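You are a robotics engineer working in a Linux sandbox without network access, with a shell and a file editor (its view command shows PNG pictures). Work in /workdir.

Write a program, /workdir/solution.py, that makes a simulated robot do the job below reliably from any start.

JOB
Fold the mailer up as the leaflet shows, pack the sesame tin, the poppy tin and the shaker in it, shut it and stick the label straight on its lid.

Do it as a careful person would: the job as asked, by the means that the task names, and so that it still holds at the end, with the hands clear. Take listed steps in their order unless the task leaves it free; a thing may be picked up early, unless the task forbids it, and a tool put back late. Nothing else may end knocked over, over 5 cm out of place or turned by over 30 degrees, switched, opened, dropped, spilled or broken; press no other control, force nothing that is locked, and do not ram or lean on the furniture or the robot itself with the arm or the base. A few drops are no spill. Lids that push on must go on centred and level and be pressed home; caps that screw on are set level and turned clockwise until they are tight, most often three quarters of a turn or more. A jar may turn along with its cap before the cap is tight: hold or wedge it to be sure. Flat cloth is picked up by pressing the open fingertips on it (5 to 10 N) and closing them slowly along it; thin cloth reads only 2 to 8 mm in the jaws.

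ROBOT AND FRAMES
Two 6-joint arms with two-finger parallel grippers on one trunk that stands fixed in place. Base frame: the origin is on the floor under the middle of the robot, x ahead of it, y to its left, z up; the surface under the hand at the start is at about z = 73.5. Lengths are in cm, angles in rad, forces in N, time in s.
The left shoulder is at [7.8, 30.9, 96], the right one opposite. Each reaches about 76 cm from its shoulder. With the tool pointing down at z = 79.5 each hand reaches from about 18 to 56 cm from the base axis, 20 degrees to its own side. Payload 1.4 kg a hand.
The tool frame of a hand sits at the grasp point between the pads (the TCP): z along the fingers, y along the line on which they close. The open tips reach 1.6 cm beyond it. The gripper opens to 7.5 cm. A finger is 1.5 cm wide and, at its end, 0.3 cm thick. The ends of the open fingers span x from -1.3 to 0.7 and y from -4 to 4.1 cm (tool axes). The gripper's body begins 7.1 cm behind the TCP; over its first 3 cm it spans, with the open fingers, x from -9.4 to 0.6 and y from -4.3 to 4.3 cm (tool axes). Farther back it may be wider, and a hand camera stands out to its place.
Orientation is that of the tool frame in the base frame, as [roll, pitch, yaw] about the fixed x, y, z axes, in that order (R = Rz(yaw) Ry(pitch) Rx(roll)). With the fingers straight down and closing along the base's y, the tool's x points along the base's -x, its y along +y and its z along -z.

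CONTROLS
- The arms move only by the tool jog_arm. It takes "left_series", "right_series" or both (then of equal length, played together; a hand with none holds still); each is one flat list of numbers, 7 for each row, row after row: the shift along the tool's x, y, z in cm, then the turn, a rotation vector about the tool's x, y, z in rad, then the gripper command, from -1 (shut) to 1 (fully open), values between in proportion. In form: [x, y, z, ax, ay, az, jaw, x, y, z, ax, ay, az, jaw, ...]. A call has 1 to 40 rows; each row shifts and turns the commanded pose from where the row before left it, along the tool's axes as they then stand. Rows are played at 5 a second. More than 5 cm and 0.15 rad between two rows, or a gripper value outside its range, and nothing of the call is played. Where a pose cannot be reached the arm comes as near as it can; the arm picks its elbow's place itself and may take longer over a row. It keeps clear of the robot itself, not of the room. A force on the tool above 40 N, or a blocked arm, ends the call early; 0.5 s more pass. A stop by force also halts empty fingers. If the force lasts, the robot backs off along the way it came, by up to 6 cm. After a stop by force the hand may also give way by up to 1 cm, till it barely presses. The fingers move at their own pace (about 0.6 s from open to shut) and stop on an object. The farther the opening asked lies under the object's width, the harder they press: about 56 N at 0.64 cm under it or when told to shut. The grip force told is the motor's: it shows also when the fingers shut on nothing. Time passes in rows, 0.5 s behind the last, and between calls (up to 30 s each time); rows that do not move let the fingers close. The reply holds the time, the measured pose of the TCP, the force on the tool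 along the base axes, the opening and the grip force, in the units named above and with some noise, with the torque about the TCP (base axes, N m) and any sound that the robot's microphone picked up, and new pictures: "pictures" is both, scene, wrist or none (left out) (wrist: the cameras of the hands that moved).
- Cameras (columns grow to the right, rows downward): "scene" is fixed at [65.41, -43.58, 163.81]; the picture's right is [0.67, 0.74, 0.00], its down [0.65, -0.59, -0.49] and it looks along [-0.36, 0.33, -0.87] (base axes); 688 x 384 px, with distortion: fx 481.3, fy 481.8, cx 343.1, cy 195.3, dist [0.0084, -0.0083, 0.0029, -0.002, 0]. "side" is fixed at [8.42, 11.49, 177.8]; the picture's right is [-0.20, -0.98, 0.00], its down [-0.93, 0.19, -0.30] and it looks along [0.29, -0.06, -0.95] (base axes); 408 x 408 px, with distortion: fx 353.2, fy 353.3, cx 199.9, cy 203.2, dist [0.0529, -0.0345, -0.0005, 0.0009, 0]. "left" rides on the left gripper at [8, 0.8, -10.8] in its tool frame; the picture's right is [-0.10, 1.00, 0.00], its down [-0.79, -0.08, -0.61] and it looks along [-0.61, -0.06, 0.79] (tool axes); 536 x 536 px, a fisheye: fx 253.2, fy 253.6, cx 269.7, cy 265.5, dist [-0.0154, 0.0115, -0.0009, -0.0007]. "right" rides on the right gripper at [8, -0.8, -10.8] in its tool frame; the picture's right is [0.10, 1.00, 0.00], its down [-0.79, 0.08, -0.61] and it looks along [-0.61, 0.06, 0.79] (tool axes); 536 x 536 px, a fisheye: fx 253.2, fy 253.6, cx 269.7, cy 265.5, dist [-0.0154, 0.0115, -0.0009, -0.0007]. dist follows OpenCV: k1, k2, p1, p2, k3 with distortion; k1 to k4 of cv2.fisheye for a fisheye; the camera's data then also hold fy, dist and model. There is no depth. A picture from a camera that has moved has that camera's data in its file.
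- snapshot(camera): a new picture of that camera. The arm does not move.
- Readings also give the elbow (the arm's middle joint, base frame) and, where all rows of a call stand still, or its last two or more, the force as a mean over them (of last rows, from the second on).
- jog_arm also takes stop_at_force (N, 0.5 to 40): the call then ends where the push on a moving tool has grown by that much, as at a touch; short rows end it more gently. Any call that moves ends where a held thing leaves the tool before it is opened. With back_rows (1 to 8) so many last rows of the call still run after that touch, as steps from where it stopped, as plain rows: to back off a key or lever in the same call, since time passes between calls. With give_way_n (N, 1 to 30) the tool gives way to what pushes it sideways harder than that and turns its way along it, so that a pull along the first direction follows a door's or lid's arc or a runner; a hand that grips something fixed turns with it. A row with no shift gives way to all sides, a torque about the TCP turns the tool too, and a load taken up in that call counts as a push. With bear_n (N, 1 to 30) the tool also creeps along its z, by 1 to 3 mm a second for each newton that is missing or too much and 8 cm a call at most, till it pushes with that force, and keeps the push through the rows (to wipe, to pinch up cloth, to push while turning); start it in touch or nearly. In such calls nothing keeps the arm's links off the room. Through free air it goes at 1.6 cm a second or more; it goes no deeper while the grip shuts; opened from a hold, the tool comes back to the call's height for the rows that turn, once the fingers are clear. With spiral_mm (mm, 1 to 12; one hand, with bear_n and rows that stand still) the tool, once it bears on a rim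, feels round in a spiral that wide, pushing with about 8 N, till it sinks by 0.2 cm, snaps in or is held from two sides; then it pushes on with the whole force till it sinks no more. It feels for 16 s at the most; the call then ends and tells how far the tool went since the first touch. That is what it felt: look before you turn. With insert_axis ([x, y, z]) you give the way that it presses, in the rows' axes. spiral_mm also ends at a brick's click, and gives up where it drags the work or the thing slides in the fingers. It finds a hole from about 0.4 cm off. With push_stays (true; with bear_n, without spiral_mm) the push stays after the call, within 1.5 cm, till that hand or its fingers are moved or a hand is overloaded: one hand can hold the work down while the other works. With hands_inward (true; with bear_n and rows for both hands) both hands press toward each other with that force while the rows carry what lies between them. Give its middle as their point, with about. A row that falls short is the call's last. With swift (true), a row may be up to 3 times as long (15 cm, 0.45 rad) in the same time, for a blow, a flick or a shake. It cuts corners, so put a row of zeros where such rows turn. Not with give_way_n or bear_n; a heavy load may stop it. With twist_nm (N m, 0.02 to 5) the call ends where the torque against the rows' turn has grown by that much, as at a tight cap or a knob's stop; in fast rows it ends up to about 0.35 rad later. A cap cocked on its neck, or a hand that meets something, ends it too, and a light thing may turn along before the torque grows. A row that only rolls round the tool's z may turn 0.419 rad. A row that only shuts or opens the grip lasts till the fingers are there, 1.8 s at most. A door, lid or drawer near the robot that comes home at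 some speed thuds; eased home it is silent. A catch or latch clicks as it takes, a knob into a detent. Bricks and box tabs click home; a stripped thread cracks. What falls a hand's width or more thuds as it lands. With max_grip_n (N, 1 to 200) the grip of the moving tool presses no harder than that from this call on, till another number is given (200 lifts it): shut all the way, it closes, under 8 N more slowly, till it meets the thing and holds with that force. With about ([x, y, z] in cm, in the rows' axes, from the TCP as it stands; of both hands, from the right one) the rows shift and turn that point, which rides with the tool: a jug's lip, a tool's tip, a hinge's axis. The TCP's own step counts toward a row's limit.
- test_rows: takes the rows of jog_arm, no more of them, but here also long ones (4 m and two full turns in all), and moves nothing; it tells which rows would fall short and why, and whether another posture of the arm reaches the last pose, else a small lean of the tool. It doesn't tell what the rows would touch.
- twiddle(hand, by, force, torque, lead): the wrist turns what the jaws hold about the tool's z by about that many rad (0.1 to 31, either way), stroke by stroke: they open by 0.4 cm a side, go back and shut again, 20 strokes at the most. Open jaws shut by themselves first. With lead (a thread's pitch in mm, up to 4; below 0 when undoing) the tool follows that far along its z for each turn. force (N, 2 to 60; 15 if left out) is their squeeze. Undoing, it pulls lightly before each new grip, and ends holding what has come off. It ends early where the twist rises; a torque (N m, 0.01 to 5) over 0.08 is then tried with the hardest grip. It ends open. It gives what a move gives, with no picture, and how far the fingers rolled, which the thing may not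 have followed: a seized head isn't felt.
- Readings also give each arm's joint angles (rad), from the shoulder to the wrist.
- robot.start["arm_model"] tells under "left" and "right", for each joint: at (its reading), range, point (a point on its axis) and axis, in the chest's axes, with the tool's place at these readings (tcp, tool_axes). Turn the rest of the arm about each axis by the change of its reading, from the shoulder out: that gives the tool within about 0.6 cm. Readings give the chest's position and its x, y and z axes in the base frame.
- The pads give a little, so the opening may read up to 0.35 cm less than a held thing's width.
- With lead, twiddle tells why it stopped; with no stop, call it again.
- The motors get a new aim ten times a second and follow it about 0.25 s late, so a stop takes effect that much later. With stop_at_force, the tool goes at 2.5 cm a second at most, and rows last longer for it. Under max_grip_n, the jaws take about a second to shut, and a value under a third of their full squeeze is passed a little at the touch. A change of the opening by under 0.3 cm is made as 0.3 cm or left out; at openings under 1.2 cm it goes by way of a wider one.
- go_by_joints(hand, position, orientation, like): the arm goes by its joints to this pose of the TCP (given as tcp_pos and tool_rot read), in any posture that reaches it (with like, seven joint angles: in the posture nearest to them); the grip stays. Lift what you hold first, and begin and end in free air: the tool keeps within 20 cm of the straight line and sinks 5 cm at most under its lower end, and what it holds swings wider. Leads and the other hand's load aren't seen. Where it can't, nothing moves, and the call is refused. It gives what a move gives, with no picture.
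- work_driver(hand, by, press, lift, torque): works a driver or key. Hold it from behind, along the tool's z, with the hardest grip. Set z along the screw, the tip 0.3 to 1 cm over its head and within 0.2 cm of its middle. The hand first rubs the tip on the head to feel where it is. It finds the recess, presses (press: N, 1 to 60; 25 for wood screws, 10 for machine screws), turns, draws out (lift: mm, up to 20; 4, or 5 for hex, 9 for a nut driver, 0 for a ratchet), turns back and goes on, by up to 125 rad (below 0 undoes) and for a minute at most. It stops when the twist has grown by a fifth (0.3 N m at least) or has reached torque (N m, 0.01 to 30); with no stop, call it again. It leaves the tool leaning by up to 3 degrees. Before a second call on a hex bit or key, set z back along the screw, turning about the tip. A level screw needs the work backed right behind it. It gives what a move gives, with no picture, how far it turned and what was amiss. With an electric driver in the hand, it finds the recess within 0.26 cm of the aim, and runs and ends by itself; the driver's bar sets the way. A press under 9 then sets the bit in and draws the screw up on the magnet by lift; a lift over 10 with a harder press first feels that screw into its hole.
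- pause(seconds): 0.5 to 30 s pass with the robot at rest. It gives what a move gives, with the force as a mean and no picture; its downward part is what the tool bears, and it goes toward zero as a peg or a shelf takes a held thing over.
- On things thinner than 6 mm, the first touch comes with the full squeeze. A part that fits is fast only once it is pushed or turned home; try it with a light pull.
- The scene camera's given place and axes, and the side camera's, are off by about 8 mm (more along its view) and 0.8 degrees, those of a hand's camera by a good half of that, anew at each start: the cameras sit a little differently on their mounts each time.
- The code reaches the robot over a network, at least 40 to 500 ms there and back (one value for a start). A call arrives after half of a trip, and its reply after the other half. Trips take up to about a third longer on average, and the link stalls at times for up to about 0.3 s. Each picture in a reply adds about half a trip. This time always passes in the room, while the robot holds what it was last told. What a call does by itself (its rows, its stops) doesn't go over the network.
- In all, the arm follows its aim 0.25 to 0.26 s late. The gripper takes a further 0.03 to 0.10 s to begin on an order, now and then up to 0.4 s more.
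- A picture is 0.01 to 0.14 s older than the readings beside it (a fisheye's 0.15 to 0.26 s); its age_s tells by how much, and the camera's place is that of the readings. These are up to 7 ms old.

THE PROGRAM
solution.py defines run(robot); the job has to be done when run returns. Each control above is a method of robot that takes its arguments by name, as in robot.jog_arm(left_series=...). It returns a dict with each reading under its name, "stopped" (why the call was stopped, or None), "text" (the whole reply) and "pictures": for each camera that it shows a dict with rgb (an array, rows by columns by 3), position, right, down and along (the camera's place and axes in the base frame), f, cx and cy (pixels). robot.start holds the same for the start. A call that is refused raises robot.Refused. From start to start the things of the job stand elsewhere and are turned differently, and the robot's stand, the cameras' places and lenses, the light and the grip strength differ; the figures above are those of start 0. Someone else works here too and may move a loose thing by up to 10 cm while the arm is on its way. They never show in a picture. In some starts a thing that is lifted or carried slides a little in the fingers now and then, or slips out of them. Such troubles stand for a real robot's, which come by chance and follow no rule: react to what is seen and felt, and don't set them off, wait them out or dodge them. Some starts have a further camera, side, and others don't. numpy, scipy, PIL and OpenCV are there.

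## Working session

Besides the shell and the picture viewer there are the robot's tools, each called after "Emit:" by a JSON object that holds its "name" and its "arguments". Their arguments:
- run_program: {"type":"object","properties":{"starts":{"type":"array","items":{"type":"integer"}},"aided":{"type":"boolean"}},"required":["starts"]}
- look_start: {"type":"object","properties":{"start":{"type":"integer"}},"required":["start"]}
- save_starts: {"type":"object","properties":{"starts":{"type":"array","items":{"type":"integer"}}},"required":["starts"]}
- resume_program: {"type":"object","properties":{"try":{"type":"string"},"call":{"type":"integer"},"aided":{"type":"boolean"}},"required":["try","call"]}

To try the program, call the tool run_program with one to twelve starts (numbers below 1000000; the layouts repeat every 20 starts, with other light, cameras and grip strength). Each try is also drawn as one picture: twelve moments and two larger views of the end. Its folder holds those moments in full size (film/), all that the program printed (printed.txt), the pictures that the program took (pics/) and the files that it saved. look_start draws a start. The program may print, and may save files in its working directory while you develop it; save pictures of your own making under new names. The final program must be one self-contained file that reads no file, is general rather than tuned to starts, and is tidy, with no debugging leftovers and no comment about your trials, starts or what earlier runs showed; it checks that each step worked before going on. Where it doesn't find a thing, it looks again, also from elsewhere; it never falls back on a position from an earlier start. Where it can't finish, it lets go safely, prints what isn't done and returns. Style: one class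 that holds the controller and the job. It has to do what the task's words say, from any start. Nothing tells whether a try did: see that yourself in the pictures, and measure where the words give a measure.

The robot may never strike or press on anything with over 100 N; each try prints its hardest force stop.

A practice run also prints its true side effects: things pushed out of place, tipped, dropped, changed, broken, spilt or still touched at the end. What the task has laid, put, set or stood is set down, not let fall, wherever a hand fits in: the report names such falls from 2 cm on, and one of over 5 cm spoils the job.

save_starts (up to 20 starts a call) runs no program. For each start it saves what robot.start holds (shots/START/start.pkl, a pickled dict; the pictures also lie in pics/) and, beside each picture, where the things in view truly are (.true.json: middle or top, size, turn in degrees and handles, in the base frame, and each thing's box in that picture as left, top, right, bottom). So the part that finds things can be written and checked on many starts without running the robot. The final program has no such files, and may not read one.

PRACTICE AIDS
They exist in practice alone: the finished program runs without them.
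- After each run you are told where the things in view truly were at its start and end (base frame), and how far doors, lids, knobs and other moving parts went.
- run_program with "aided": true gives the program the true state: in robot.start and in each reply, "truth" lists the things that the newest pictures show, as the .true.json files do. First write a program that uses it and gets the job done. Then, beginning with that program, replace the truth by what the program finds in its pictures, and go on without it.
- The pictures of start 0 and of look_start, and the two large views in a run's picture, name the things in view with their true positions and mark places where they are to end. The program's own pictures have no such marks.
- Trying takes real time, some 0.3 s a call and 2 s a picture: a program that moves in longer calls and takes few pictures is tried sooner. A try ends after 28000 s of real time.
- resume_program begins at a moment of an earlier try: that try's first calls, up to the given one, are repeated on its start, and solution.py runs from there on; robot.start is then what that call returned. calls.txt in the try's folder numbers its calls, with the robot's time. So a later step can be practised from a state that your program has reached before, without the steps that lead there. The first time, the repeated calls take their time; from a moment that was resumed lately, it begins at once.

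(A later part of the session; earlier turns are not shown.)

View /workdir/runs/091_start1000/film.png

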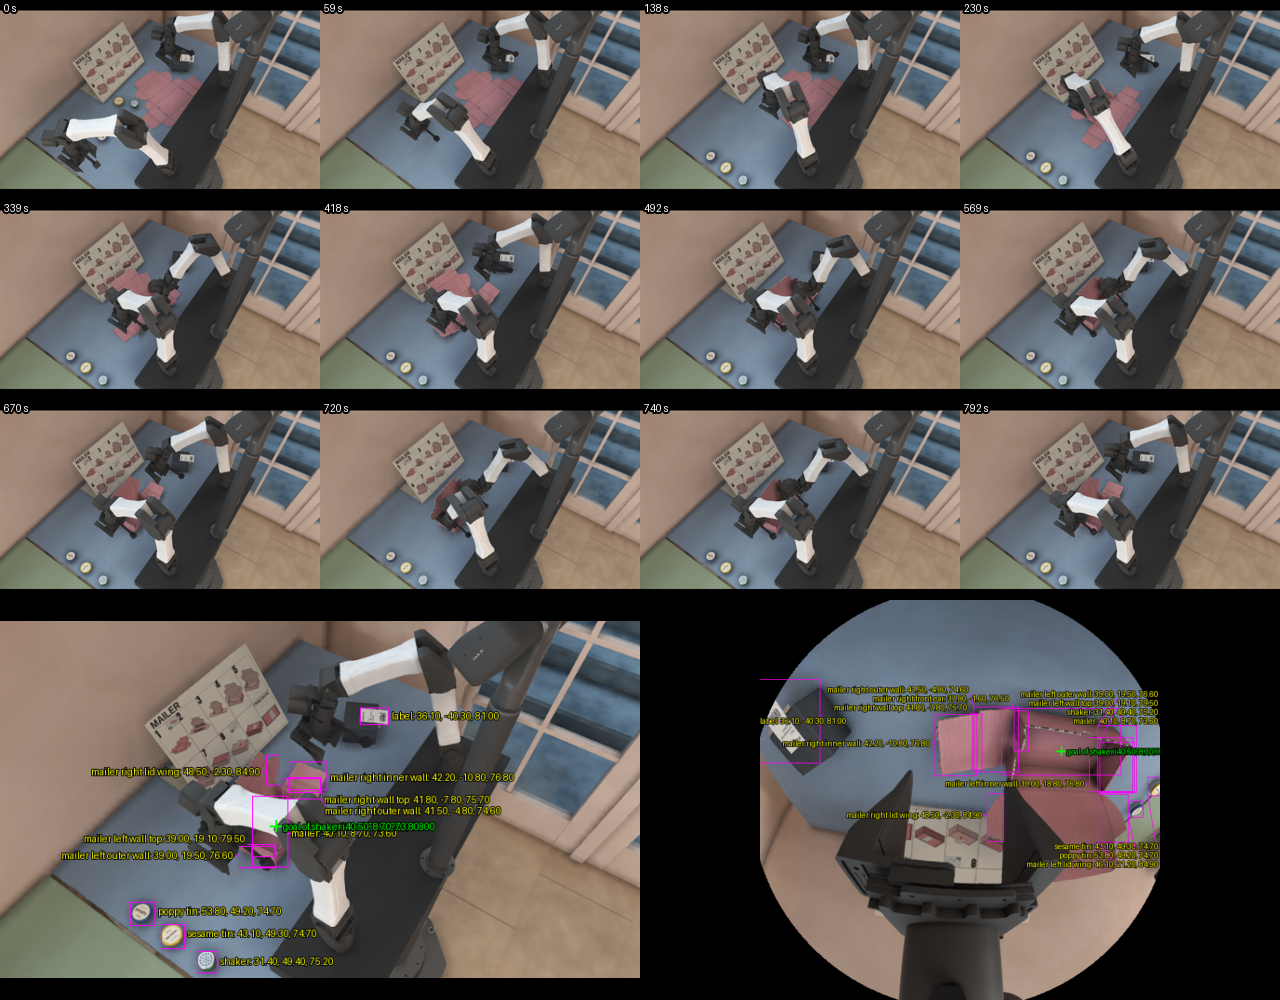

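View /workdir/runs/091_start1001/film.png

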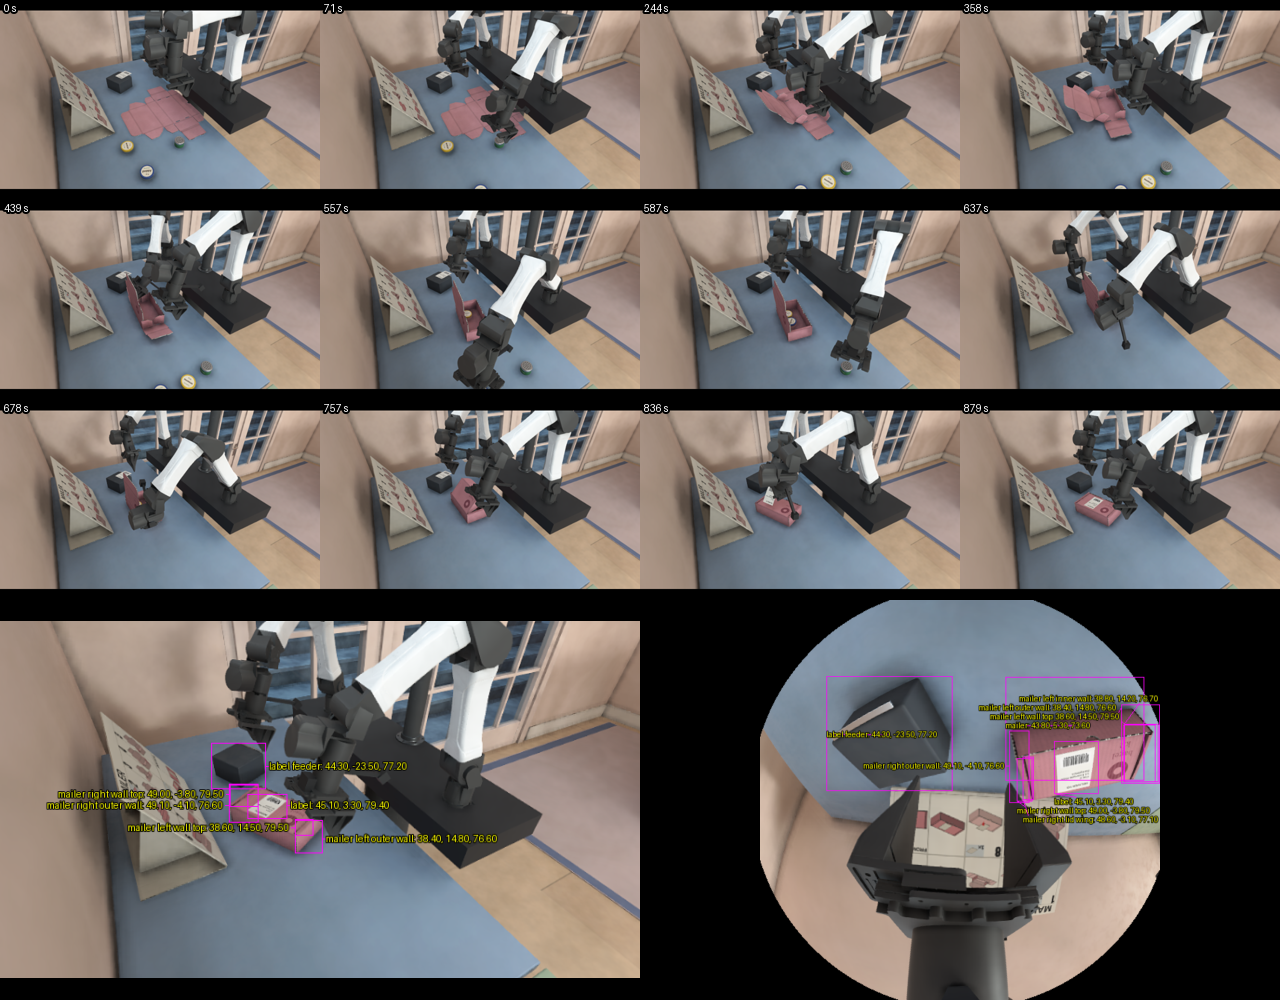

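```bash
cd /workdir; cp solution.py dev/solution_091_final.py; ls runs/091_start1000 runs/091_start1000/pics runs/091_start1000/film; cat runs/091_start1000/printed.txt; head -c 1500 runs/091_start1000/calls.txt
```

```text
runs/091_start1000:
calls.txt
film
film.png
pics
printed.txt
solution.py

runs/091_start1000/film:
00_0s.png
01_59s.png
02_138s.png
03_230s.png
04_339s.png
05_418s.png
06_492s.png
07_569s.png
08_670s.png
09_720s.png
10_740s.png
11_792s.png

runs/091_start1000/pics:
000_left.json
000_left.png
000_right.json
000_right.png
000_scene.json
000_scene.png
000_side.json
000_side.png
001_left.json
001_left.png
001_right.json
001_right.png
001_scene.json
001_scene.png
002_left.json
002_left.png
002_right.json
002_right.png
002_scene.json
002_scene.png
003_left.json
003_left.png
003_right.json
003_right.png
003_scene.json
003_scene.png
004_left.json
004_left.png
004_right.json
004_right.png
004_scene.json
004_scene.png
005_left.json
005_left.png
005_right.json
005_right.png
005_scene.json
005_scene.png
006_left.json
006_left.png
006_right.json
006_right.png
006_scene.json
006_scene.png
007_left.json
007_left.png
007_right.json
007_right.png
007_scene.json
007_scene.png
008_left.json
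008_left.png
008_right.json
008_right.png
008_scene.json
008_scene.png
009_left.json
009_left.png
009_right.json
009_right.png
009_scene.json
009_scene.png
010_left.json
010_left.png
010_right.json
010_right.png
010_scene.json
010_scene.png
011_left.json
011_left.png
011_right.json
011_right.png
011_scene.json
011_scene.png
012_left.json
012_left.png
012_right.json
012_right.png
012_scene.json
012_scene.png
014_left.json
014_left.png
014_right.json
014_right.png
014_scene.json
014_scene.png
015_left.json
015_left.png
015_right.json
015_right.png
015_scene.json
015_scene.png
022_left.json
022_left.png
022_right.json
022_right.png
022_scene.json
022_scene.png
023_left.json
023_left.png
023_right.json
023_right.png
023_scene.json
023_scene.png
030_left.json
030_left.png
030_right.json
030_right.png
030_scene.json
030_scene.png
031_left.json
031_left.png
031_right.json
031_right.png
031_scene.json
031_scene.png
037_left.json
037_left.png
037_right.json
037_right.png
037_scene.json
037_scene.png
038_left.json
038_left.png
038_right.json
038_right.png
038_scene.json
038_scene.png
041_left.json
041_left.png
041_right.json
041_right.png
041_scene.json
041_scene.png
042_left.json
042_left.png
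042_right.json
042_right.png
042_scene.json
042_scene.png
047_left.json
047_left.png
047_right.json
047_right.png
047_scene.json
047_scene.png
048_left.json
048_left.png
048_right.json
048_right.png
048_scene.json
048_scene.png
053_left.json
053_left.png
053_right.json
053_right.png
053_scene.json
053_scene.png
054_left.json
054_left.png
054_right.json
054_right.png
054_scene.json
054_scene.png
055_left.json
055_left.png
055_right.json
055_right.png
055_scene.json
055_scene.png
056_left.json
056_left.png
056_right.json
056_right.png
056_scene.json
056_scene.png
058_left.json
058_left.png
058_right.json
058_right.png
058_scene.json
058_scene.png
059_left.json
059_left.png
059_right.json
059_right.png
059_scene.json
059_scene.png
064_left.json
064_left.png
064_right.json
064_right.png
064_scene.json
064_scene.png
065_left.json
065_left.png
065_right.json
065_right.png
065_scene.json
065_scene.png
066_left.json
066_left.png
066_right.json
066_right.png
066_scene.json
066_scene.png
067_left.json
067_left.png
067_right.json
067_right.png
067_scene.json
067_scene.png
068_left.json
068_left.png
068_right.json
068_right.png
068_scene.json
068_scene.png
069_left.json
069_left.png
069_right.json
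069_right.png
069_scene.json
069_scene.png
074_left.json
074_left.png
074_right.json
074_right.png
074_scene.json
074_scene.png
075_left.json
075_left.png
075_right.json
075_right.png
075_scene.json
075_scene.png
077_left.json
077_left.png
077_right.json
077_right.png
077_scene.json
077_scene.png
082_left.json
082_left.png
082_right.json
082_right.png
082_scene.json
082_scene.png
083_left.json
083_left.png
083_right.json
083_right.png
083_scene.json
083_scene.png
086_left.json
086_left.png
086_right.json
086_right.png
086_scene.json
086_scene.png
087_left.json
087_left.png
087_right.json
087_right.png
087_scene.json
087_scene.png
090_left.json
090_left.png
090_right.json
090_right.png
090_scene.json
090_scene.png
091_left.json
091_left.png
091_right.json
091_right.png
091_scene.json
091_scene.png
092_left.json
092_left.png
092_right.json
092_right.png
092_scene.json
092_scene.png
106_left.json
106_left.png
106_right.json
106_right.png
106_scene.json
106_scene.png
107_left.json
107_left.png
107_right.json
107_right.png
107_scene.json
107_scene.png
108_left.json
108_left.png
108_right.json
108_right.png
108_scene.json
108_scene.png
122_left.json
122_left.png
122_right.json
122_right.png
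122_scene.json
122_scene.png
123_left.json
123_left.png
123_right.json
123_right.png
123_scene.json
123_scene.png
125_left.json
125_left.png
125_right.json
125_right.png
125_scene.json
125_scene.png
126_left.json
126_left.png
126_right.json
126_right.png
126_scene.json
126_scene.png
127_left.json
127_left.png
127_right.json
127_right.png
127_scene.json
127_scene.png
139_left.json
139_left.png
139_right.json
139_right.png
139_scene.json
139_scene.png
140_left.json
140_left.png
140_right.json
140_right.png
140_scene.json
140_scene.png
141_left.json
141_left.png
141_right.json
141_right.png
141_scene.json
141_scene.png
153_left.json
153_left.png
153_right.json
153_right.png
153_scene.json
153_scene.png
154_left.json
154_left.png
154_right.json
154_right.png
154_scene.json
154_scene.png
155_left.json
155_left.png
155_right.json
155_right.png
155_scene.json
155_scene.png
169_left.json
169_left.png
169_right.json
169_right.png
169_scene.json
169_scene.png
170_left.json
170_left.png
170_right.json
170_right.png
170_scene.json
170_scene.png
171_left.json
171_left.png
171_right.json
171_right.png
171_scene.json
171_scene.png
185_left.json
185_left.png
185_right.json
185_right.png
185_scene.json
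185_scene.png
While trying to set the poppy tin aside: the poppy tin has moved
While trying to roll the left side wall: the tabs didn't click
While trying to roll the left side wall: the tabs didn't click
While trying to roll the left side wall: the tabs didn't click
While trying to roll the left side wall: the tabs didn't click
While trying to roll the left side wall: the tabs didn't click
While trying to roll the left side wall: the tabs didn't click
Stopped: could not roll the left side wall. Not done: roll the left side wall, roll the right side wall, pack the tins and the shaker, crease the wings, crease the lid, shut the lid, stick the label on.
1 3.3 s jog_arm
2 6.5 s jog_arm
3 9.9 s jog_arm
4 13.3 s jog_arm
5 18.4 s jog_arm
6 23.0 s jog_arm
7 25.7 s jog_arm
8 30.0 s jog_arm
9 33.0 s jog_arm
10 37.8 s jog_arm
11 52.3 s jog_arm
12 58.9 s jog_arm
13 63.4 s jog_arm
14 66.2 s jog_arm
15 71.3 s jog_arm
16 76.0 s jog_arm
17 77.3 s jog_arm
18 81.5 s jog_arm
19 84.5 s jog_arm
20 88.7 s jog_arm
21 95.0 s jog_arm
22 99.5 s jog_arm
23 100.8 s jog_arm
24 107.0 s jog_arm
25 110.2 s jog_arm
26 114.2 s jog_arm
27 119.0 s jog_arm
28 123.6 s jog_arm
29 124.8 s jog_arm
30 131.4 s jog_arm
31 134.6 s jog_arm
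32 138.5 s jog_arm
33 144.6 s jog_arm
34 154.2 s jog_arm
35 156.6 s jog_arm
36 162.0 s jog_arm
37 166.7 s jog_arm
38 172.0 s jog_arm
39 179.6 s jog_arm
40 182.2 s jog_arm
41 189.0 s jog_arm
42 193.8 s jog_arm
43 199.1 s jog_arm
44 206.7 s jog_arm
45 209.3 s jog_arm
46 217.1 s jog_arm
47 224.4 s jog_arm
48 230.1 s jog_arm
49 233.7 s jog_arm
50 242.0 s jog_arm
51 247.4 s jog_arm
52 256.4 s jog_arm
53 265.0 s jog_arm
54 274.0 s jog_arm
55 277.1 s jog_arm
56 284.6 s jog_arm
57 292.7 s jog_arm
58 298.9 s jog_arm
59 303.1 s jog_arm
60 307.4 s jog_arm
61 311.1 s jog_arm
62 312.7 s jog_arm
63 318.9 s jog_arm
64 321.9 s jog_arm
65 325.8 s jog_arm
66 333.5 s jog_arm
67 337.5 s jog_arm
68 338.9 s jog_arm
69 348.4 s jog_arm
70 356.3 s jog_arm
71 363.1 s jog_arm
72 367.7 s jog_arm
73 375.8 s jog_arm
74 379.9 s jog_arm
75 388.5 s jog_arm
76 392.9 s jog_arm
77 401.5 s jog_arm
78 405.4 s jog_arm
79 414.0 s jog_arm
80 417.9 s jog_arm
81 424.2 s jog
```

```bash
cd /workdir/dev; grep -n "    def \|^def \|^class " src/d_control.py src/e_job.py | awk -F: '{printf "%s:%s ", $2, $3} END {print ""}' | sed 's/    def //g' | fold -w 200; cat mk.sh; sed -n 1,60p sh.py; sed -n 60,170p ../runs/091_start1000/calls.txt | awk '{printf "%s:%s ", $1, $2}'
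```

```text
1:def finger(width, side=1) 6:def hinge(point, rotation) 11:class MailerJob 14:__init__(self, robot) 35:reading(self, hand) 39:true_pose(self, hand) 46:opening(self, hand) 49:miss(self, hand) 57:angle
(self, panel) 60:holds(self, condition) 64:require(self, condition, trouble) 68:feel(self, creases, condition, trouble) 76:rest_goals(self) 86:to(self, hand, point=None, rotation=None, width=None, for
ce=(0, 0, 0), contact=None, 105:both(self, *arguments, **options) 111:wait(self, rows) 114:jaws(self, hand, width) 119:take_rows(self, stride=1) 142:joint_commands(self, hand, goals, shift=np.eye(4)) 
152:encode(self, hand, goals) 165:send(self, series, **options) 173:play(self, pictures="none", **options) 207:regain_command(self) 218:trim_command(self) 228:let_go(self) 259:photograph(self) 278:pla
ce(self) 281:set_place(self, place) 285:stand_back(self, height=14) 292:keep_away(self, hand, v=24, **options) 296:search_blank(self, views) 306:fit_loosely(self, view, shape) 312:calibrate_arms(self,
 views) 331:survey(self) 360:find_goods(self, views, names) 370:find_feeder(self, views) 381:search(self, hand, point, finder, trouble) 391:measure(self, spread, guesses=({},)) 403:gauge(self, angle, 
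*guesses) 412:confirm(self, follow=False, creases=()) 425:look(self, changed=None, likely=True) 450:rehearse(self, action, *arguments) 463:note_card(self, motion=np.eye(4)) 468:trunk_room(self, hand, 
goals, shift=np.eye(4)) 474:margins(self, script, shift=np.eye(4)) 501:crowding(self, script, shift=np.eye(4), room=2) 505:best_place(self, script, usual) 507:    cost(place, carried=True) 1:make_room
(self, usual, action, *arguments) 25:fold(self, what, action, usual, hoped, side=1, needs=None) 44:repeat(self, what, action, *arguments, check=None) 54:guarded(self, what, action, *arguments) 67:best
_path(self, place) 75:carry(self, path) 91:slide_blank(self, path) 101:    fingertips(offset, push=0, before=np.eye(4), speed=3) 121:turn_box(self, path) 133:hold_front(self, v, push, pitch=25, height
=3) 147:release_front(self, v) 156:fold_back_ear(self) 186:    under_ear(angle) 203:raise_walls(self) 207:    twist(angle, up=0, **options) 241:bend_front_wall(self, tilt) 245:    on_wall(tip, angle, 
reach) 248:    edge(tip) 251:    bend(tip, angle, **options) 283:crease_front(self) 287:    bend(angle, radius=3.6, v=2.5, **options) 291:    press(angle, push=0, slant=0, gap=0) 295:    follow(angle)
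 338:sweep_front_ear(self) 340:    go(point, width, **options) 343:    behind_ear(angle) 356:fold_front_ears(self) 372:lift_side_flap(self) 388:roll_side_wall(self) 417:outer_finger(self, v, height, w
idth, lean, **options) 420:curl_side_flap(self) 422:    inner_finger(point, width, lean, pitch=30, **options) 456:seat_tabs(self) 475:stand_back_wall_up(self) 485:    on_ear(angle) 488:    twist(angle
, extra=0) 509:reach_for(self, spot, grip, onward=None) 517:bring_to(self, spot, grip, height) 523:best_grip(self, name, pitches, onward=None) 539:pick_up(self, name, grip, height) 556:check_carried(s
elf) 568:look_for(self, name) 574:release(self, name, gap) 580:set_aside(self, name, swept=None) 599:travel_height(self, name, target) 605:clear_table(self) 607:    effort(name) 615:pack(self, name) 6
19:    misfit(v) 636:bring_to_box(self, height) 640:put_in(self, name, v, height=5) 655:is_packed(self, name) 663:pack_all(self) 669:crease_wings(self) 673:    twist(share, radius=2.3, **options) 698:
sweep_wing(self, grip, height) 700:    go(point, width, **options) 704:    behind_wing(angle) 718:crease_lid(self) 741:    bend(angle, spot=(-.25, 7, 5.36), **options) 754:at_flap(self, angle, spot, w
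idth, **options) 759:twist_flap(self) 772:crease_flap(self) 776:    press(angle, push=0, lead=0) 806:tuck_flap(self) 814:    on_flap(lid, flap, lean, width, push, up=0, **options) 841:shut(self) 843: 
   on_lid(lid, lean, width, push, speed=.45) 870:take_label(self, grip) 893:lay_label(self, grip) 897:    hold_at(slope, up=0, width=0, **options) 901:    dab(u, v) 907:    lift(u, v) 911:    approach
() 945:label_is_on(self) 954:stick_label(self) 970:steps(self) 972:    fold(what, *details) 975:    repeat(what, action, check=None) 978:    pair(panel, usual, least) 1005:run(self) 1016:def run(robot
) 
#!/bin/bash
# mk.sh [run:call:until ...] : build the practice solution.py (resume blobs chosen by robot time);  mk.sh final : the plain one
cd /workdir/dev; cat src/*.py > ../solution.py; [ "$1" = final ] && exit
cat harness.py >> ../solution.py
python3 - "$@" >> ../solution.py <<'P'
import pickle,base64,glob,zlib,sys,re
for a in sys.argv[1:]:
    if '=' in a: print(a);continue
    r,c,u=a.split(':');d=glob.glob(f'../runs/{r}*')[0]
    t=int(re.search(rf'call {c} t (\d+)',open(d+'/log.txt').read())[1])
    print(f'RESUME[{t}]=({u},',base64.b64encode(zlib.compress(pickle.load(open(d+'/mem.pkl','rb'))[int(c)])),')')
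P
python3 -m py_compile ../solution.py
#!/usr/bin/env python3
"""sh.py RUN[:s1,s2] [from-step[-to-step]] [c from-to]: compact log"""
import sys,re,glob,os
run,_,ss=sys.argv[1].partition(':');a=sys.argv[2] if len(sys.argv)>2 else '0-99';bycall=a[0]=='c';a=a.lstrip('c').split('-');lo,hi=int(a[0]),int(a[-1]);G=os.environ.get('G');V=os.environ.get('V')
for d in ([f'/workdir/runs/{run}_start{s}' for s in ss.split(',')] if ss else sorted(glob.glob(f'/workdir/runs/{run}*'),key=lambda d:int(re.search(r'start(\d+)',d)[1]))):
    print('####',d.split('/')[-1]);k=n=0;out=[]
    for l in open(d+'/log.txt'):
        l=re.sub(r' +',' ',l.strip()).replace('[ ','[').replace(' ]',']')
        m=re.match(r'== (\d+)',l);k=int(m[1]) if m else k
        m=re.match(r'(\d+) ',l);n=int(m[1]) if m else n
        if not lo<=(n if bycall else k)<=hi or (G and not re.search(G,l)): continue
        def hand(m):
            e=[float(x) for x in m[3].split()];w=float(m[4]);big=max(map(abs,e))>.45
            return f" {m[1]}"+(f"[{m[2]}]" if V else '')+(f"e[{m[3]}]" if big or V else '')+(f"w{m[4]}" if w<6.5 else '') if big or V or (.05<w<2) or (w<5.5 and 'check_held' in l) else ''
        l=re.sub(r' ([lr]) \[([^]]*)\] e \[([^]]*)\] w (\S+)',hand,l)
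        if l.startswith('PLACE') and not V:
            m=re.match(r'PLACE (\[.*?\]) (\S+) (.*)',l);l=l if float(m[2])>1.5 else 'P'+m[1]
        if l.startswith('SEE') and not V: l=re.sub(r'SEE (\d+) (\S+) \[[^]]*\] err ',r'S\1 \2 ',l)
        l=re.sub(r'\b0\.(\d)',r'.\1',l);l=re.sub(r'-?0\.(?=[ \]])','0',l);l=re.sub(r'(\d)\.(?=[ \]])',r'\1',l)[:int(os.environ.get('W',230))]
        if l[0] in 'SP' and out and not G: out[-1]+=' | '+l
        else: out.append((f'({n}) ' if G and not l[0].isdigit() else '')+l)
    print('\n'.join(out[:int(os.environ.get('N',300))]))
60:307.4 61:311.1 62:312.7 63:318.9 64:321.9 65:325.8 66:333.5 67:337.5 68:338.9 69:348.4 70:356.3 71:363.1 72:367.7 73:375.8 74:379.9 75:388.5 76:392.9 77:401.5 78:405.4 79:414.0 80:417.9 81:424.2 82:430.2 83:440.2 84:444.1 85:448.1 86:450.9 87:455.4 88:458.2 89:462.8 90:465.8 91:470.4 92:471.4 93:472.6 94:478.2 95:480.4 96:486.8 97:492.3 98:502.4 99:503.8 100:507.8 101:510.6 102:515.0 103:517.9 104:521.9 105:523.1 106:525.8 107:529.6 108:530.7 109:536.3 110:538.5 111:546.5 112:550.7 113:558.9 114:563.7 115:568.7 116:578.8 117:580.2 118:584.2 119:587.0 120:591.5 121:594.3 122:598.9 123:601.9 124:606.9 125:612.3 126:614.1 127:619.9 128:625.0 129:635.0 130:636.5 131:640.5 132:643.3 133:647.7 134:650.5 135:655.2 136:658.2 137:663.2 138:668.5 139:670.4 140:676.2 141:681.8 142:691.8 143:693.2 144:697.2 145:700.0 146:704.5 147:707.3 148:711.9 149:715.0 150:719.6 151:720.6 152:721.7 153:727.0 154:729.1 155:735.0 156:740.1 157:750.2 158:751.6 159:755.6 160:758.5 161:762.9 162:765.7 163:769.9 164:771.1 165:773.8 166:777.8 167:779.0 168:784.4 169:786.4 170:791.9 
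```

```bash
cd /workdir/dev; sed -n 1,66p src/e_job.py; sed -n 133,155p src/e_job.py; sed -n 338,508p src/e_job.py; sed -n 970,1020p src/e_job.py
```

```text
    def make_room(self, usual, action, *arguments):
        """Bring the mailer to where an action has room, and clear the containers out of its way."""
        side = self.side
        for _ in range(3):
            script = self.rehearse(action, *arguments)
            place = self.best_place(script, usual)[1]
            balls = self.margins(script, on_table(*place) @ np.linalg.inv(script.frame))[1]
            there, self.side = np.allclose(place, self.place()), 1
            if not there:
                path = self.best_path(place)
                balls += self.margins(self.rehearse(self.carry, path))[1]
            swept = cKDTree(np.concatenate([centres[centres[..., 2] - radii < TABLE + 4.5][:, :2]
                                            for centres, radii in balls]))
            for name in sorted(self.goods, key=lambda name: -self.goods[name][1]):
                if swept.query(self.goods[name])[0] < 5:
                    self.set_aside(name, swept)
                    self.look()
            if not there:
                self.carry(path)
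                self.look()
            self.side = side
            if there:
                return

    def fold(self, what, action, usual, hoped, side=1, needs=None):
        """Repeat an action till the creases in `hoped` {crease: (usual angle, least)} are folded.

        `needs` is another such fold that has to be there before each attempt.
        """
        self.felt -= set(hoped)
        for attempt in range(ATTEMPTS + 1):
            if all(crease in self.felt if least is FELT else self.shape[crease] >= least
                   for crease, (_, least) in hoped.items()):
                return
            self.require(attempt < ATTEMPTS, f"could not {what}")
            if needs:
                self.fold(*needs)
            self.side, self.attempt = side, attempt
            passed = self.guarded(what, self.make_room, usual, action) and self.guarded(what, action)
            self.side = 1
            self.shape.update({crease: hoped[crease][0] for crease in self.felt.intersection(hoped)})
            self.look({crease: hoped[crease][0] for crease in hoped if crease not in self.felt}, passed)

    def repeat(self, what, action, *arguments, check=None):
        """Repeat an action till it goes through or, if there is a check, till that is met."""
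        for self.attempt in range(ATTEMPTS):
            passed = self.guarded(what, action, *arguments)
            if self.table is not None:
                self.look()
            if check(*arguments) if check else passed:
                return
        raise RuntimeError(f"could not {what}")

    def guarded(self, what, action, *arguments):
        """Do an action and tell whether it went through; if not, let go."""
        try:
            action(*arguments)
            self.play()
        except RuntimeError as trouble:
            print(f"While trying to {what}: {trouble}")
            self.let_go()
            return False
        return True

    # ------------------------------------------------------------ moving the mailer

    def hold_front(self, v, push, pitch=25, height=3):
        """The right hand pinches the standing front wall and presses the box on the table."""
        spot, grip = np.array([-DEPTH, v, height]), aim(90, pitch)
        tipped = hinge(BACK_CREASE, ry(self.shape["tilt"]))     # the lid's weight may lift the front
        self.to(RIGHT, [-7, -14, 11 + 8 * sin(self.shape["tilt"])], grip, 4.5, contact=TIP)
        self.to(RIGHT, apply(tipped, spot - 6 * grip[:, 2]), tipped[:3, :3] @ grip)
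        self.confirm()
        self.to(RIGHT, apply(tipped, spot), speed=2)
        self.jaws(RIGHT, 0)
        self.to(RIGHT, spot, grip, force=-push * Z, speed=1)
        self.play()
        self.require(self.opening(RIGHT) > .1, "the front wall was missed")
        self.shape.update(back=self.shape["back"] + self.shape["tilt"], tilt=0)

    def release_front(self, v):
        self.to(RIGHT)
        self.jaws(RIGHT, 3)
        self.to(RIGHT, [-DEPTH, v - 2, 9.5])
        self.to(RIGHT, [-6, -17, 13], aim(50, 15))

    # ------------------------------------------------------------ folding the tray
    # Card springs back to about half the angle it was bent to, so creases are folded too far.

    def sweep_front_ear(self):
        """The outer finger swings the ear in, and the jaws squeeze it against the front wall."""
        def go(point, width, **options):
            self.to(LEFT, point, aim(-90, 38), width, contact=finger(width), **options)

        def behind_ear(angle):
            return np.array([-DEPTH, EAR, 3]) + rz(-angle) @ [-.6, 3.6, 0]

        go(behind_ear(-50) + 7 * Z, 0)
        go(behind_ear(-50), 0)
        for angle in (-25, 0, 25, 50, 75, 100, 120):
            go(behind_ear(angle), max(0, behind_ear(angle)[0] + 6.6), force=rz(-angle) @ X, speed=1.2)
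        go([-3.2, 7.4, 3], 2.8, speed=1)
        go([-5.4, 7, 3], 0)
        self.wait(4)
        self.play()
        self.feel([("front ear", self.side)], .3 < self.opening(LEFT) < 1, "a front ear didn't fold")

    def fold_front_ears(self):
        self.hold_front(-5, 3)
        self.confirm(follow=True)
        self.sweep_front_ear()
        self.to(LEFT, force=-3 * Z)
        self.jaws(RIGHT, 3)
        self.to(RIGHT, [-DEPTH, -8, 9])
        self.side = -self.side
        self.sweep_front_ear()
        self.wait(10)
        for self.side in HANDS:
            self.to(LEFT, [-3.3, 9, 3], width=5.5, contact=TIP)
            self.wait(2)
            self.to(LEFT, [-3.5, 12.5, 3.5])
            self.to(LEFT, [-4, 16, 11])

    def lift_side_flap(self):
        """Rock the box onto the flap, which then stays off the table enough for a fingertip."""
        crease, spot = np.array([0, WIDTH, 0]), np.array([-DEPTH, 5, 2.6])
        self.keep_away(RIGHT, 31)
        self.side = -self.side
        self.hold_front(-spot[1], 0, 5, spot[2])
        self.side = -self.side
        top = 47 + 3 * self.attempt
        for share in (1, 2, 3, 2, 1, 0):
            rock = hinge(crease, rx(-top * share / 3))
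            self.to(LEFT, apply(rock, spot), rock[:3, :3] @ aim(-90, 5), force=-2 * Z)
            self.wait(12 * (share == 3))
            self.note_card(self.frame @ rock @ np.linalg.inv(self.frame))
        self.jaws(LEFT, 3)
        self.to(LEFT, spot + 7 * Z)

    def roll_side_wall(self):
        """Raise the side flap, roll it over the ears and push its tabs into their slots."""
        self.clicks = 0
        if self.shape["top", -self.side] > 60:
            self.to(RIGHT, [-1, -10.5, 10], aim(0, 30), 4, contact=TIP)
            self.confirm()
            self.to(RIGHT, [0, -10.5, 3], speed=2)
            self.jaws(RIGHT, 0)
            self.to(RIGHT, force=-8 * Z)
            self.confirm(follow=True)
        else:
            self.stand_back_wall_up()
        self.require(self.opening(RIGHT) > .1, "the box wasn't held")
        self.curl_side_flap()
        try:
            self.seat_tabs()
        except RuntimeError:
            if not self.clicks:
                raise
        locked = ["front", "back"] + [(panel, self.side) for panel in ("outer", "top", "inner")]
        self.feel(locked, self.clicks, "the tabs didn't click")
        self.to(LEFT)
        self.jaws(LEFT, 3)
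        self.to(LEFT, [-1, 10.5, 10])
        self.play(max_grip_n=200)
        self.to(RIGHT)
        self.jaws(RIGHT, 3)
        self.to(RIGHT, [-1, -10.5, 10], aim(0, 35))

    def outer_finger(self, v, height, width, lean, **options):
        self.to(LEFT, [0, v, height], aim(0, 30, -lean), width, contact=finger(width), **options)

    def curl_side_flap(self):
        """One fingertip raises the side flap and turns its inner half down; the other backs it."""
        def inner_finger(point, width, lean, pitch=30, **options):
            self.to(LEFT, point, aim(0, pitch, -lean), width, contact=finger(width, -1), **options)

        foot, top = np.array([0, WIDTH, CARD / 2]), np.array([0, WIDTH, 5.93])
        curl = min(90, self.angle("top") + self.angle("inner"))
        if curl < 25:
            if self.angle("back ear") < 88:         # standing out over the flap, it would hold it down
                for v, height, push in ((13.3, 10, 0), (13.3, 3, 0), (9.3, 3, 1.5), (13, 5, 0)):
                    inner_finger([1.5, v, height], 0, 0, 42, force=-push * Y, speed=1.5)
            inner_finger(foot + 19 * rx(42) @ Y, 0, 22, 10)
            inner_finger(foot + 13.3 * rx(7) @ Y, 0, 22, 10)
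            inner_finger(foot + 11.2 * rx(8) @ Y, 0, 28, 10, speed=1)
            for angle in (20, 35, 50, 65, 80, 88):
                inner_finger(foot + np.interp(angle, [10, 65], [11, 9.2]) * rx(angle) @ Y,
                             np.interp(angle, [40, 80], [0, 6.5]), np.interp(angle, [10, 50], [28, 45]),
                             np.interp(angle, [10, 50], [10, 30]), force=-angle / 50 * Y, speed=1.2)
        else:
            if self.angle("outer") < 35:
                for angle, radius in ((40, 17), (10, 9), (12, 5.3), (35, 5), (60, 5), (82, 5), (40, 12)):
                    inner_finger(foot + radius * rx(angle) @ Y, 0, 45, force=-angle / 50 * Y, speed=1.2)
            inner_finger(foot + 17 * rx(45) @ Y, 7, 35, 20)
            for angle in np.linspace(max(30, self.angle("outer") - 20), 88, 4):
                if curl < 70:
                    inner_finger(foot + rx(angle) @ (WALL * Y + rx(curl) @ [0, 3.4, -.4]), 6.5, 45, speed=1.2)
                else:
                    self.outer_finger(*(foot + rx(angle) @ [0, 5, -.3])[1:], 7.2, 45, speed=1.2)
        self.wait(3)
        for angle in np.arange(90, curl, -15)[::-1]:
            turn = rx(86 + angle)
            inner_finger(top + 3.4 * turn @ Y, 6.5, 45, force=(1.5 + angle / 90) * turn @ Z, speed=.8)
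        self.outer_finger(11.2, 3.3, 4.8, 40)
        self.outer_finger(11.1, 3.1, 3.8, 28, force=-Z)
        self.outer_finger(11.1, 2.6, 3.4, 14, force=-Z)

    def seat_tabs(self):
        """Squeeze the rolled wall and, lightly shut, slide down it till its tabs click."""
        for trial in range(4):
            self.outer_finger(11.1, 1.8, 3.2, 0, force=-2.5 * Z)
            self.wait(3)
            self.outer_finger(11, 1.8, 1.6, 0)
            self.to(LEFT, [0, 10.5, 1.8], width=0, contact=TIP)
            self.wait(2)
            self.play(max_grip_n=200)
            self.require(self.opening(LEFT) > .45, "the side wall didn't roll over")
            if self.holds(self.opening(LEFT) < 1.2):
                self.wait(2)
                self.to(LEFT, [0, 10.5, 1], force=-(18 + 3 * trial) * Z, speed=.2)
                self.wait(2)
                with suppress(RuntimeError):
                    self.play(max_grip_n=6 + 2 * trial)
                if self.holds(self.clicks):
                    return

    def stand_back_wall_up(self):
        """The right hand pinches its back ear and holds the back wall almost upright by it.

        Any farther, and the lid's wing is in the side flap's way; much less, and the ear is.
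        """
        # The lid's long edges show the slope better than the wall's own.
        slack = np.clip(self.shape["lid"], -5, 5)
        start, spot = self.shape["back"] + slack, np.array([7.85, -EAR, 2.54])
        self.shape.update(back=start, lid=self.shape["lid"] - slack)

        def on_ear(angle):
            return apply(hinge(BACK_CREASE, ry(-angle)), spot)

        def twist(angle, extra=0):
            self.to(RIGHT, on_ear(angle), aim(0, angle + extra - 40), force=(start - angle) / 6 * Z)

        self.to(RIGHT, on_ear(start) + [-1, 0, 7], aim(0, start - 28), 4, contact=TIP)
        self.confirm()
        twist(start)
        self.jaws(RIGHT, 0)
        for angle in np.linspace(start, 88.5, 5)[1:]:
            twist(angle)
        self.shape.update(back=88, tilt=0)
        extra = 0
        for _ in range(3):
            self.confirm(follow=True, creases=["back"])
            if 85.5 < self.shape["back"] < 92:
                break
            extra = np.clip(extra + 88 - self.shape["back"], -5, 10)
            twist(88.5, extra)
        self.require(self.shape["back"] > 82, "the back wall didn't come upright")

    # ------------------------------------------------------------ the containers

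    def steps(self):
        """The job as a list of (what is to be done, the call that does it)."""
        def fold(what, *details):
            return what, partial(self.fold, what, *details)

        def repeat(what, action, check=None):
            return what, partial(self.repeat, what, action, check=check)

        def pair(panel, usual, least):
            return {(panel, side): (usual, least) for side in HANDS}

        lift = {side: (f"lift the {NAME[side]} side flap", self.lift_side_flap, (40, 8, 0),
                       {("outer", side): (20, 12)}, side) for side in HANDS}
        return [
            repeat("find the things", self.survey),
            ("clear the table", self.clear_table),
            *[fold(f"fold the {NAME[side]} back ear", self.fold_back_ear, (33, 3, 0),
                   {("back ear", side): (90, 70)}, side) for side in HANDS],
            fold("raise the walls", self.raise_walls, (33, 3, 0),
                 {"back": (44, 25), "front": (54, 30), "tilt": (0, ANY), "lid": (0, ANY)}),
            fold("crease the front wall", self.crease_front, (34, 3, -12),
                 {"front": (88, FELT), **pair("front ear", -20, ANY)}),
            fold("fold the front ears", self.fold_front_ears, (40, 8, 0), pair("front ear", 98, FELT)),
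            *[fold(*lift[side]) for side in HANDS],
            *[fold(f"roll the {NAME[side]} side wall", self.roll_side_wall, (42, 8, 0),
                   {("outer", side): (90, FELT), ("top", side): (84, FELT), ("inner", side): (96, FELT),
                    "back": (89, FELT), "front": (89, FELT)}, side, lift[side]) for side in HANDS],
            ("pack the tins and the shaker", self.pack_all),
            fold("crease the wings", self.crease_wings, (41, 6, 0), pair("wing", 44, FELT)),
            fold("crease the lid", self.crease_lid, (41, 6, 0),
                 {"lid": (33, 17), "flap": (62, 20), **pair("wing", 102, FELT)}),
            fold("shut the lid", self.shut, (41, 6, 0), {"lid": (90, 82), "flap": (88, 70)}),
            repeat("stick the label on", self.stick_label, self.label_is_on),
        ]

    def run(self):
        steps = self.steps()
        try:
            while steps:
                steps[0][1]()
                steps.pop(0)
        except RuntimeError as trouble:
            self.let_go()
            print(f"Stopped: {trouble}. Not done: {', '.join(what for what, _ in steps)}.")


def run(robot):
    MailerJob(robot).run()
```

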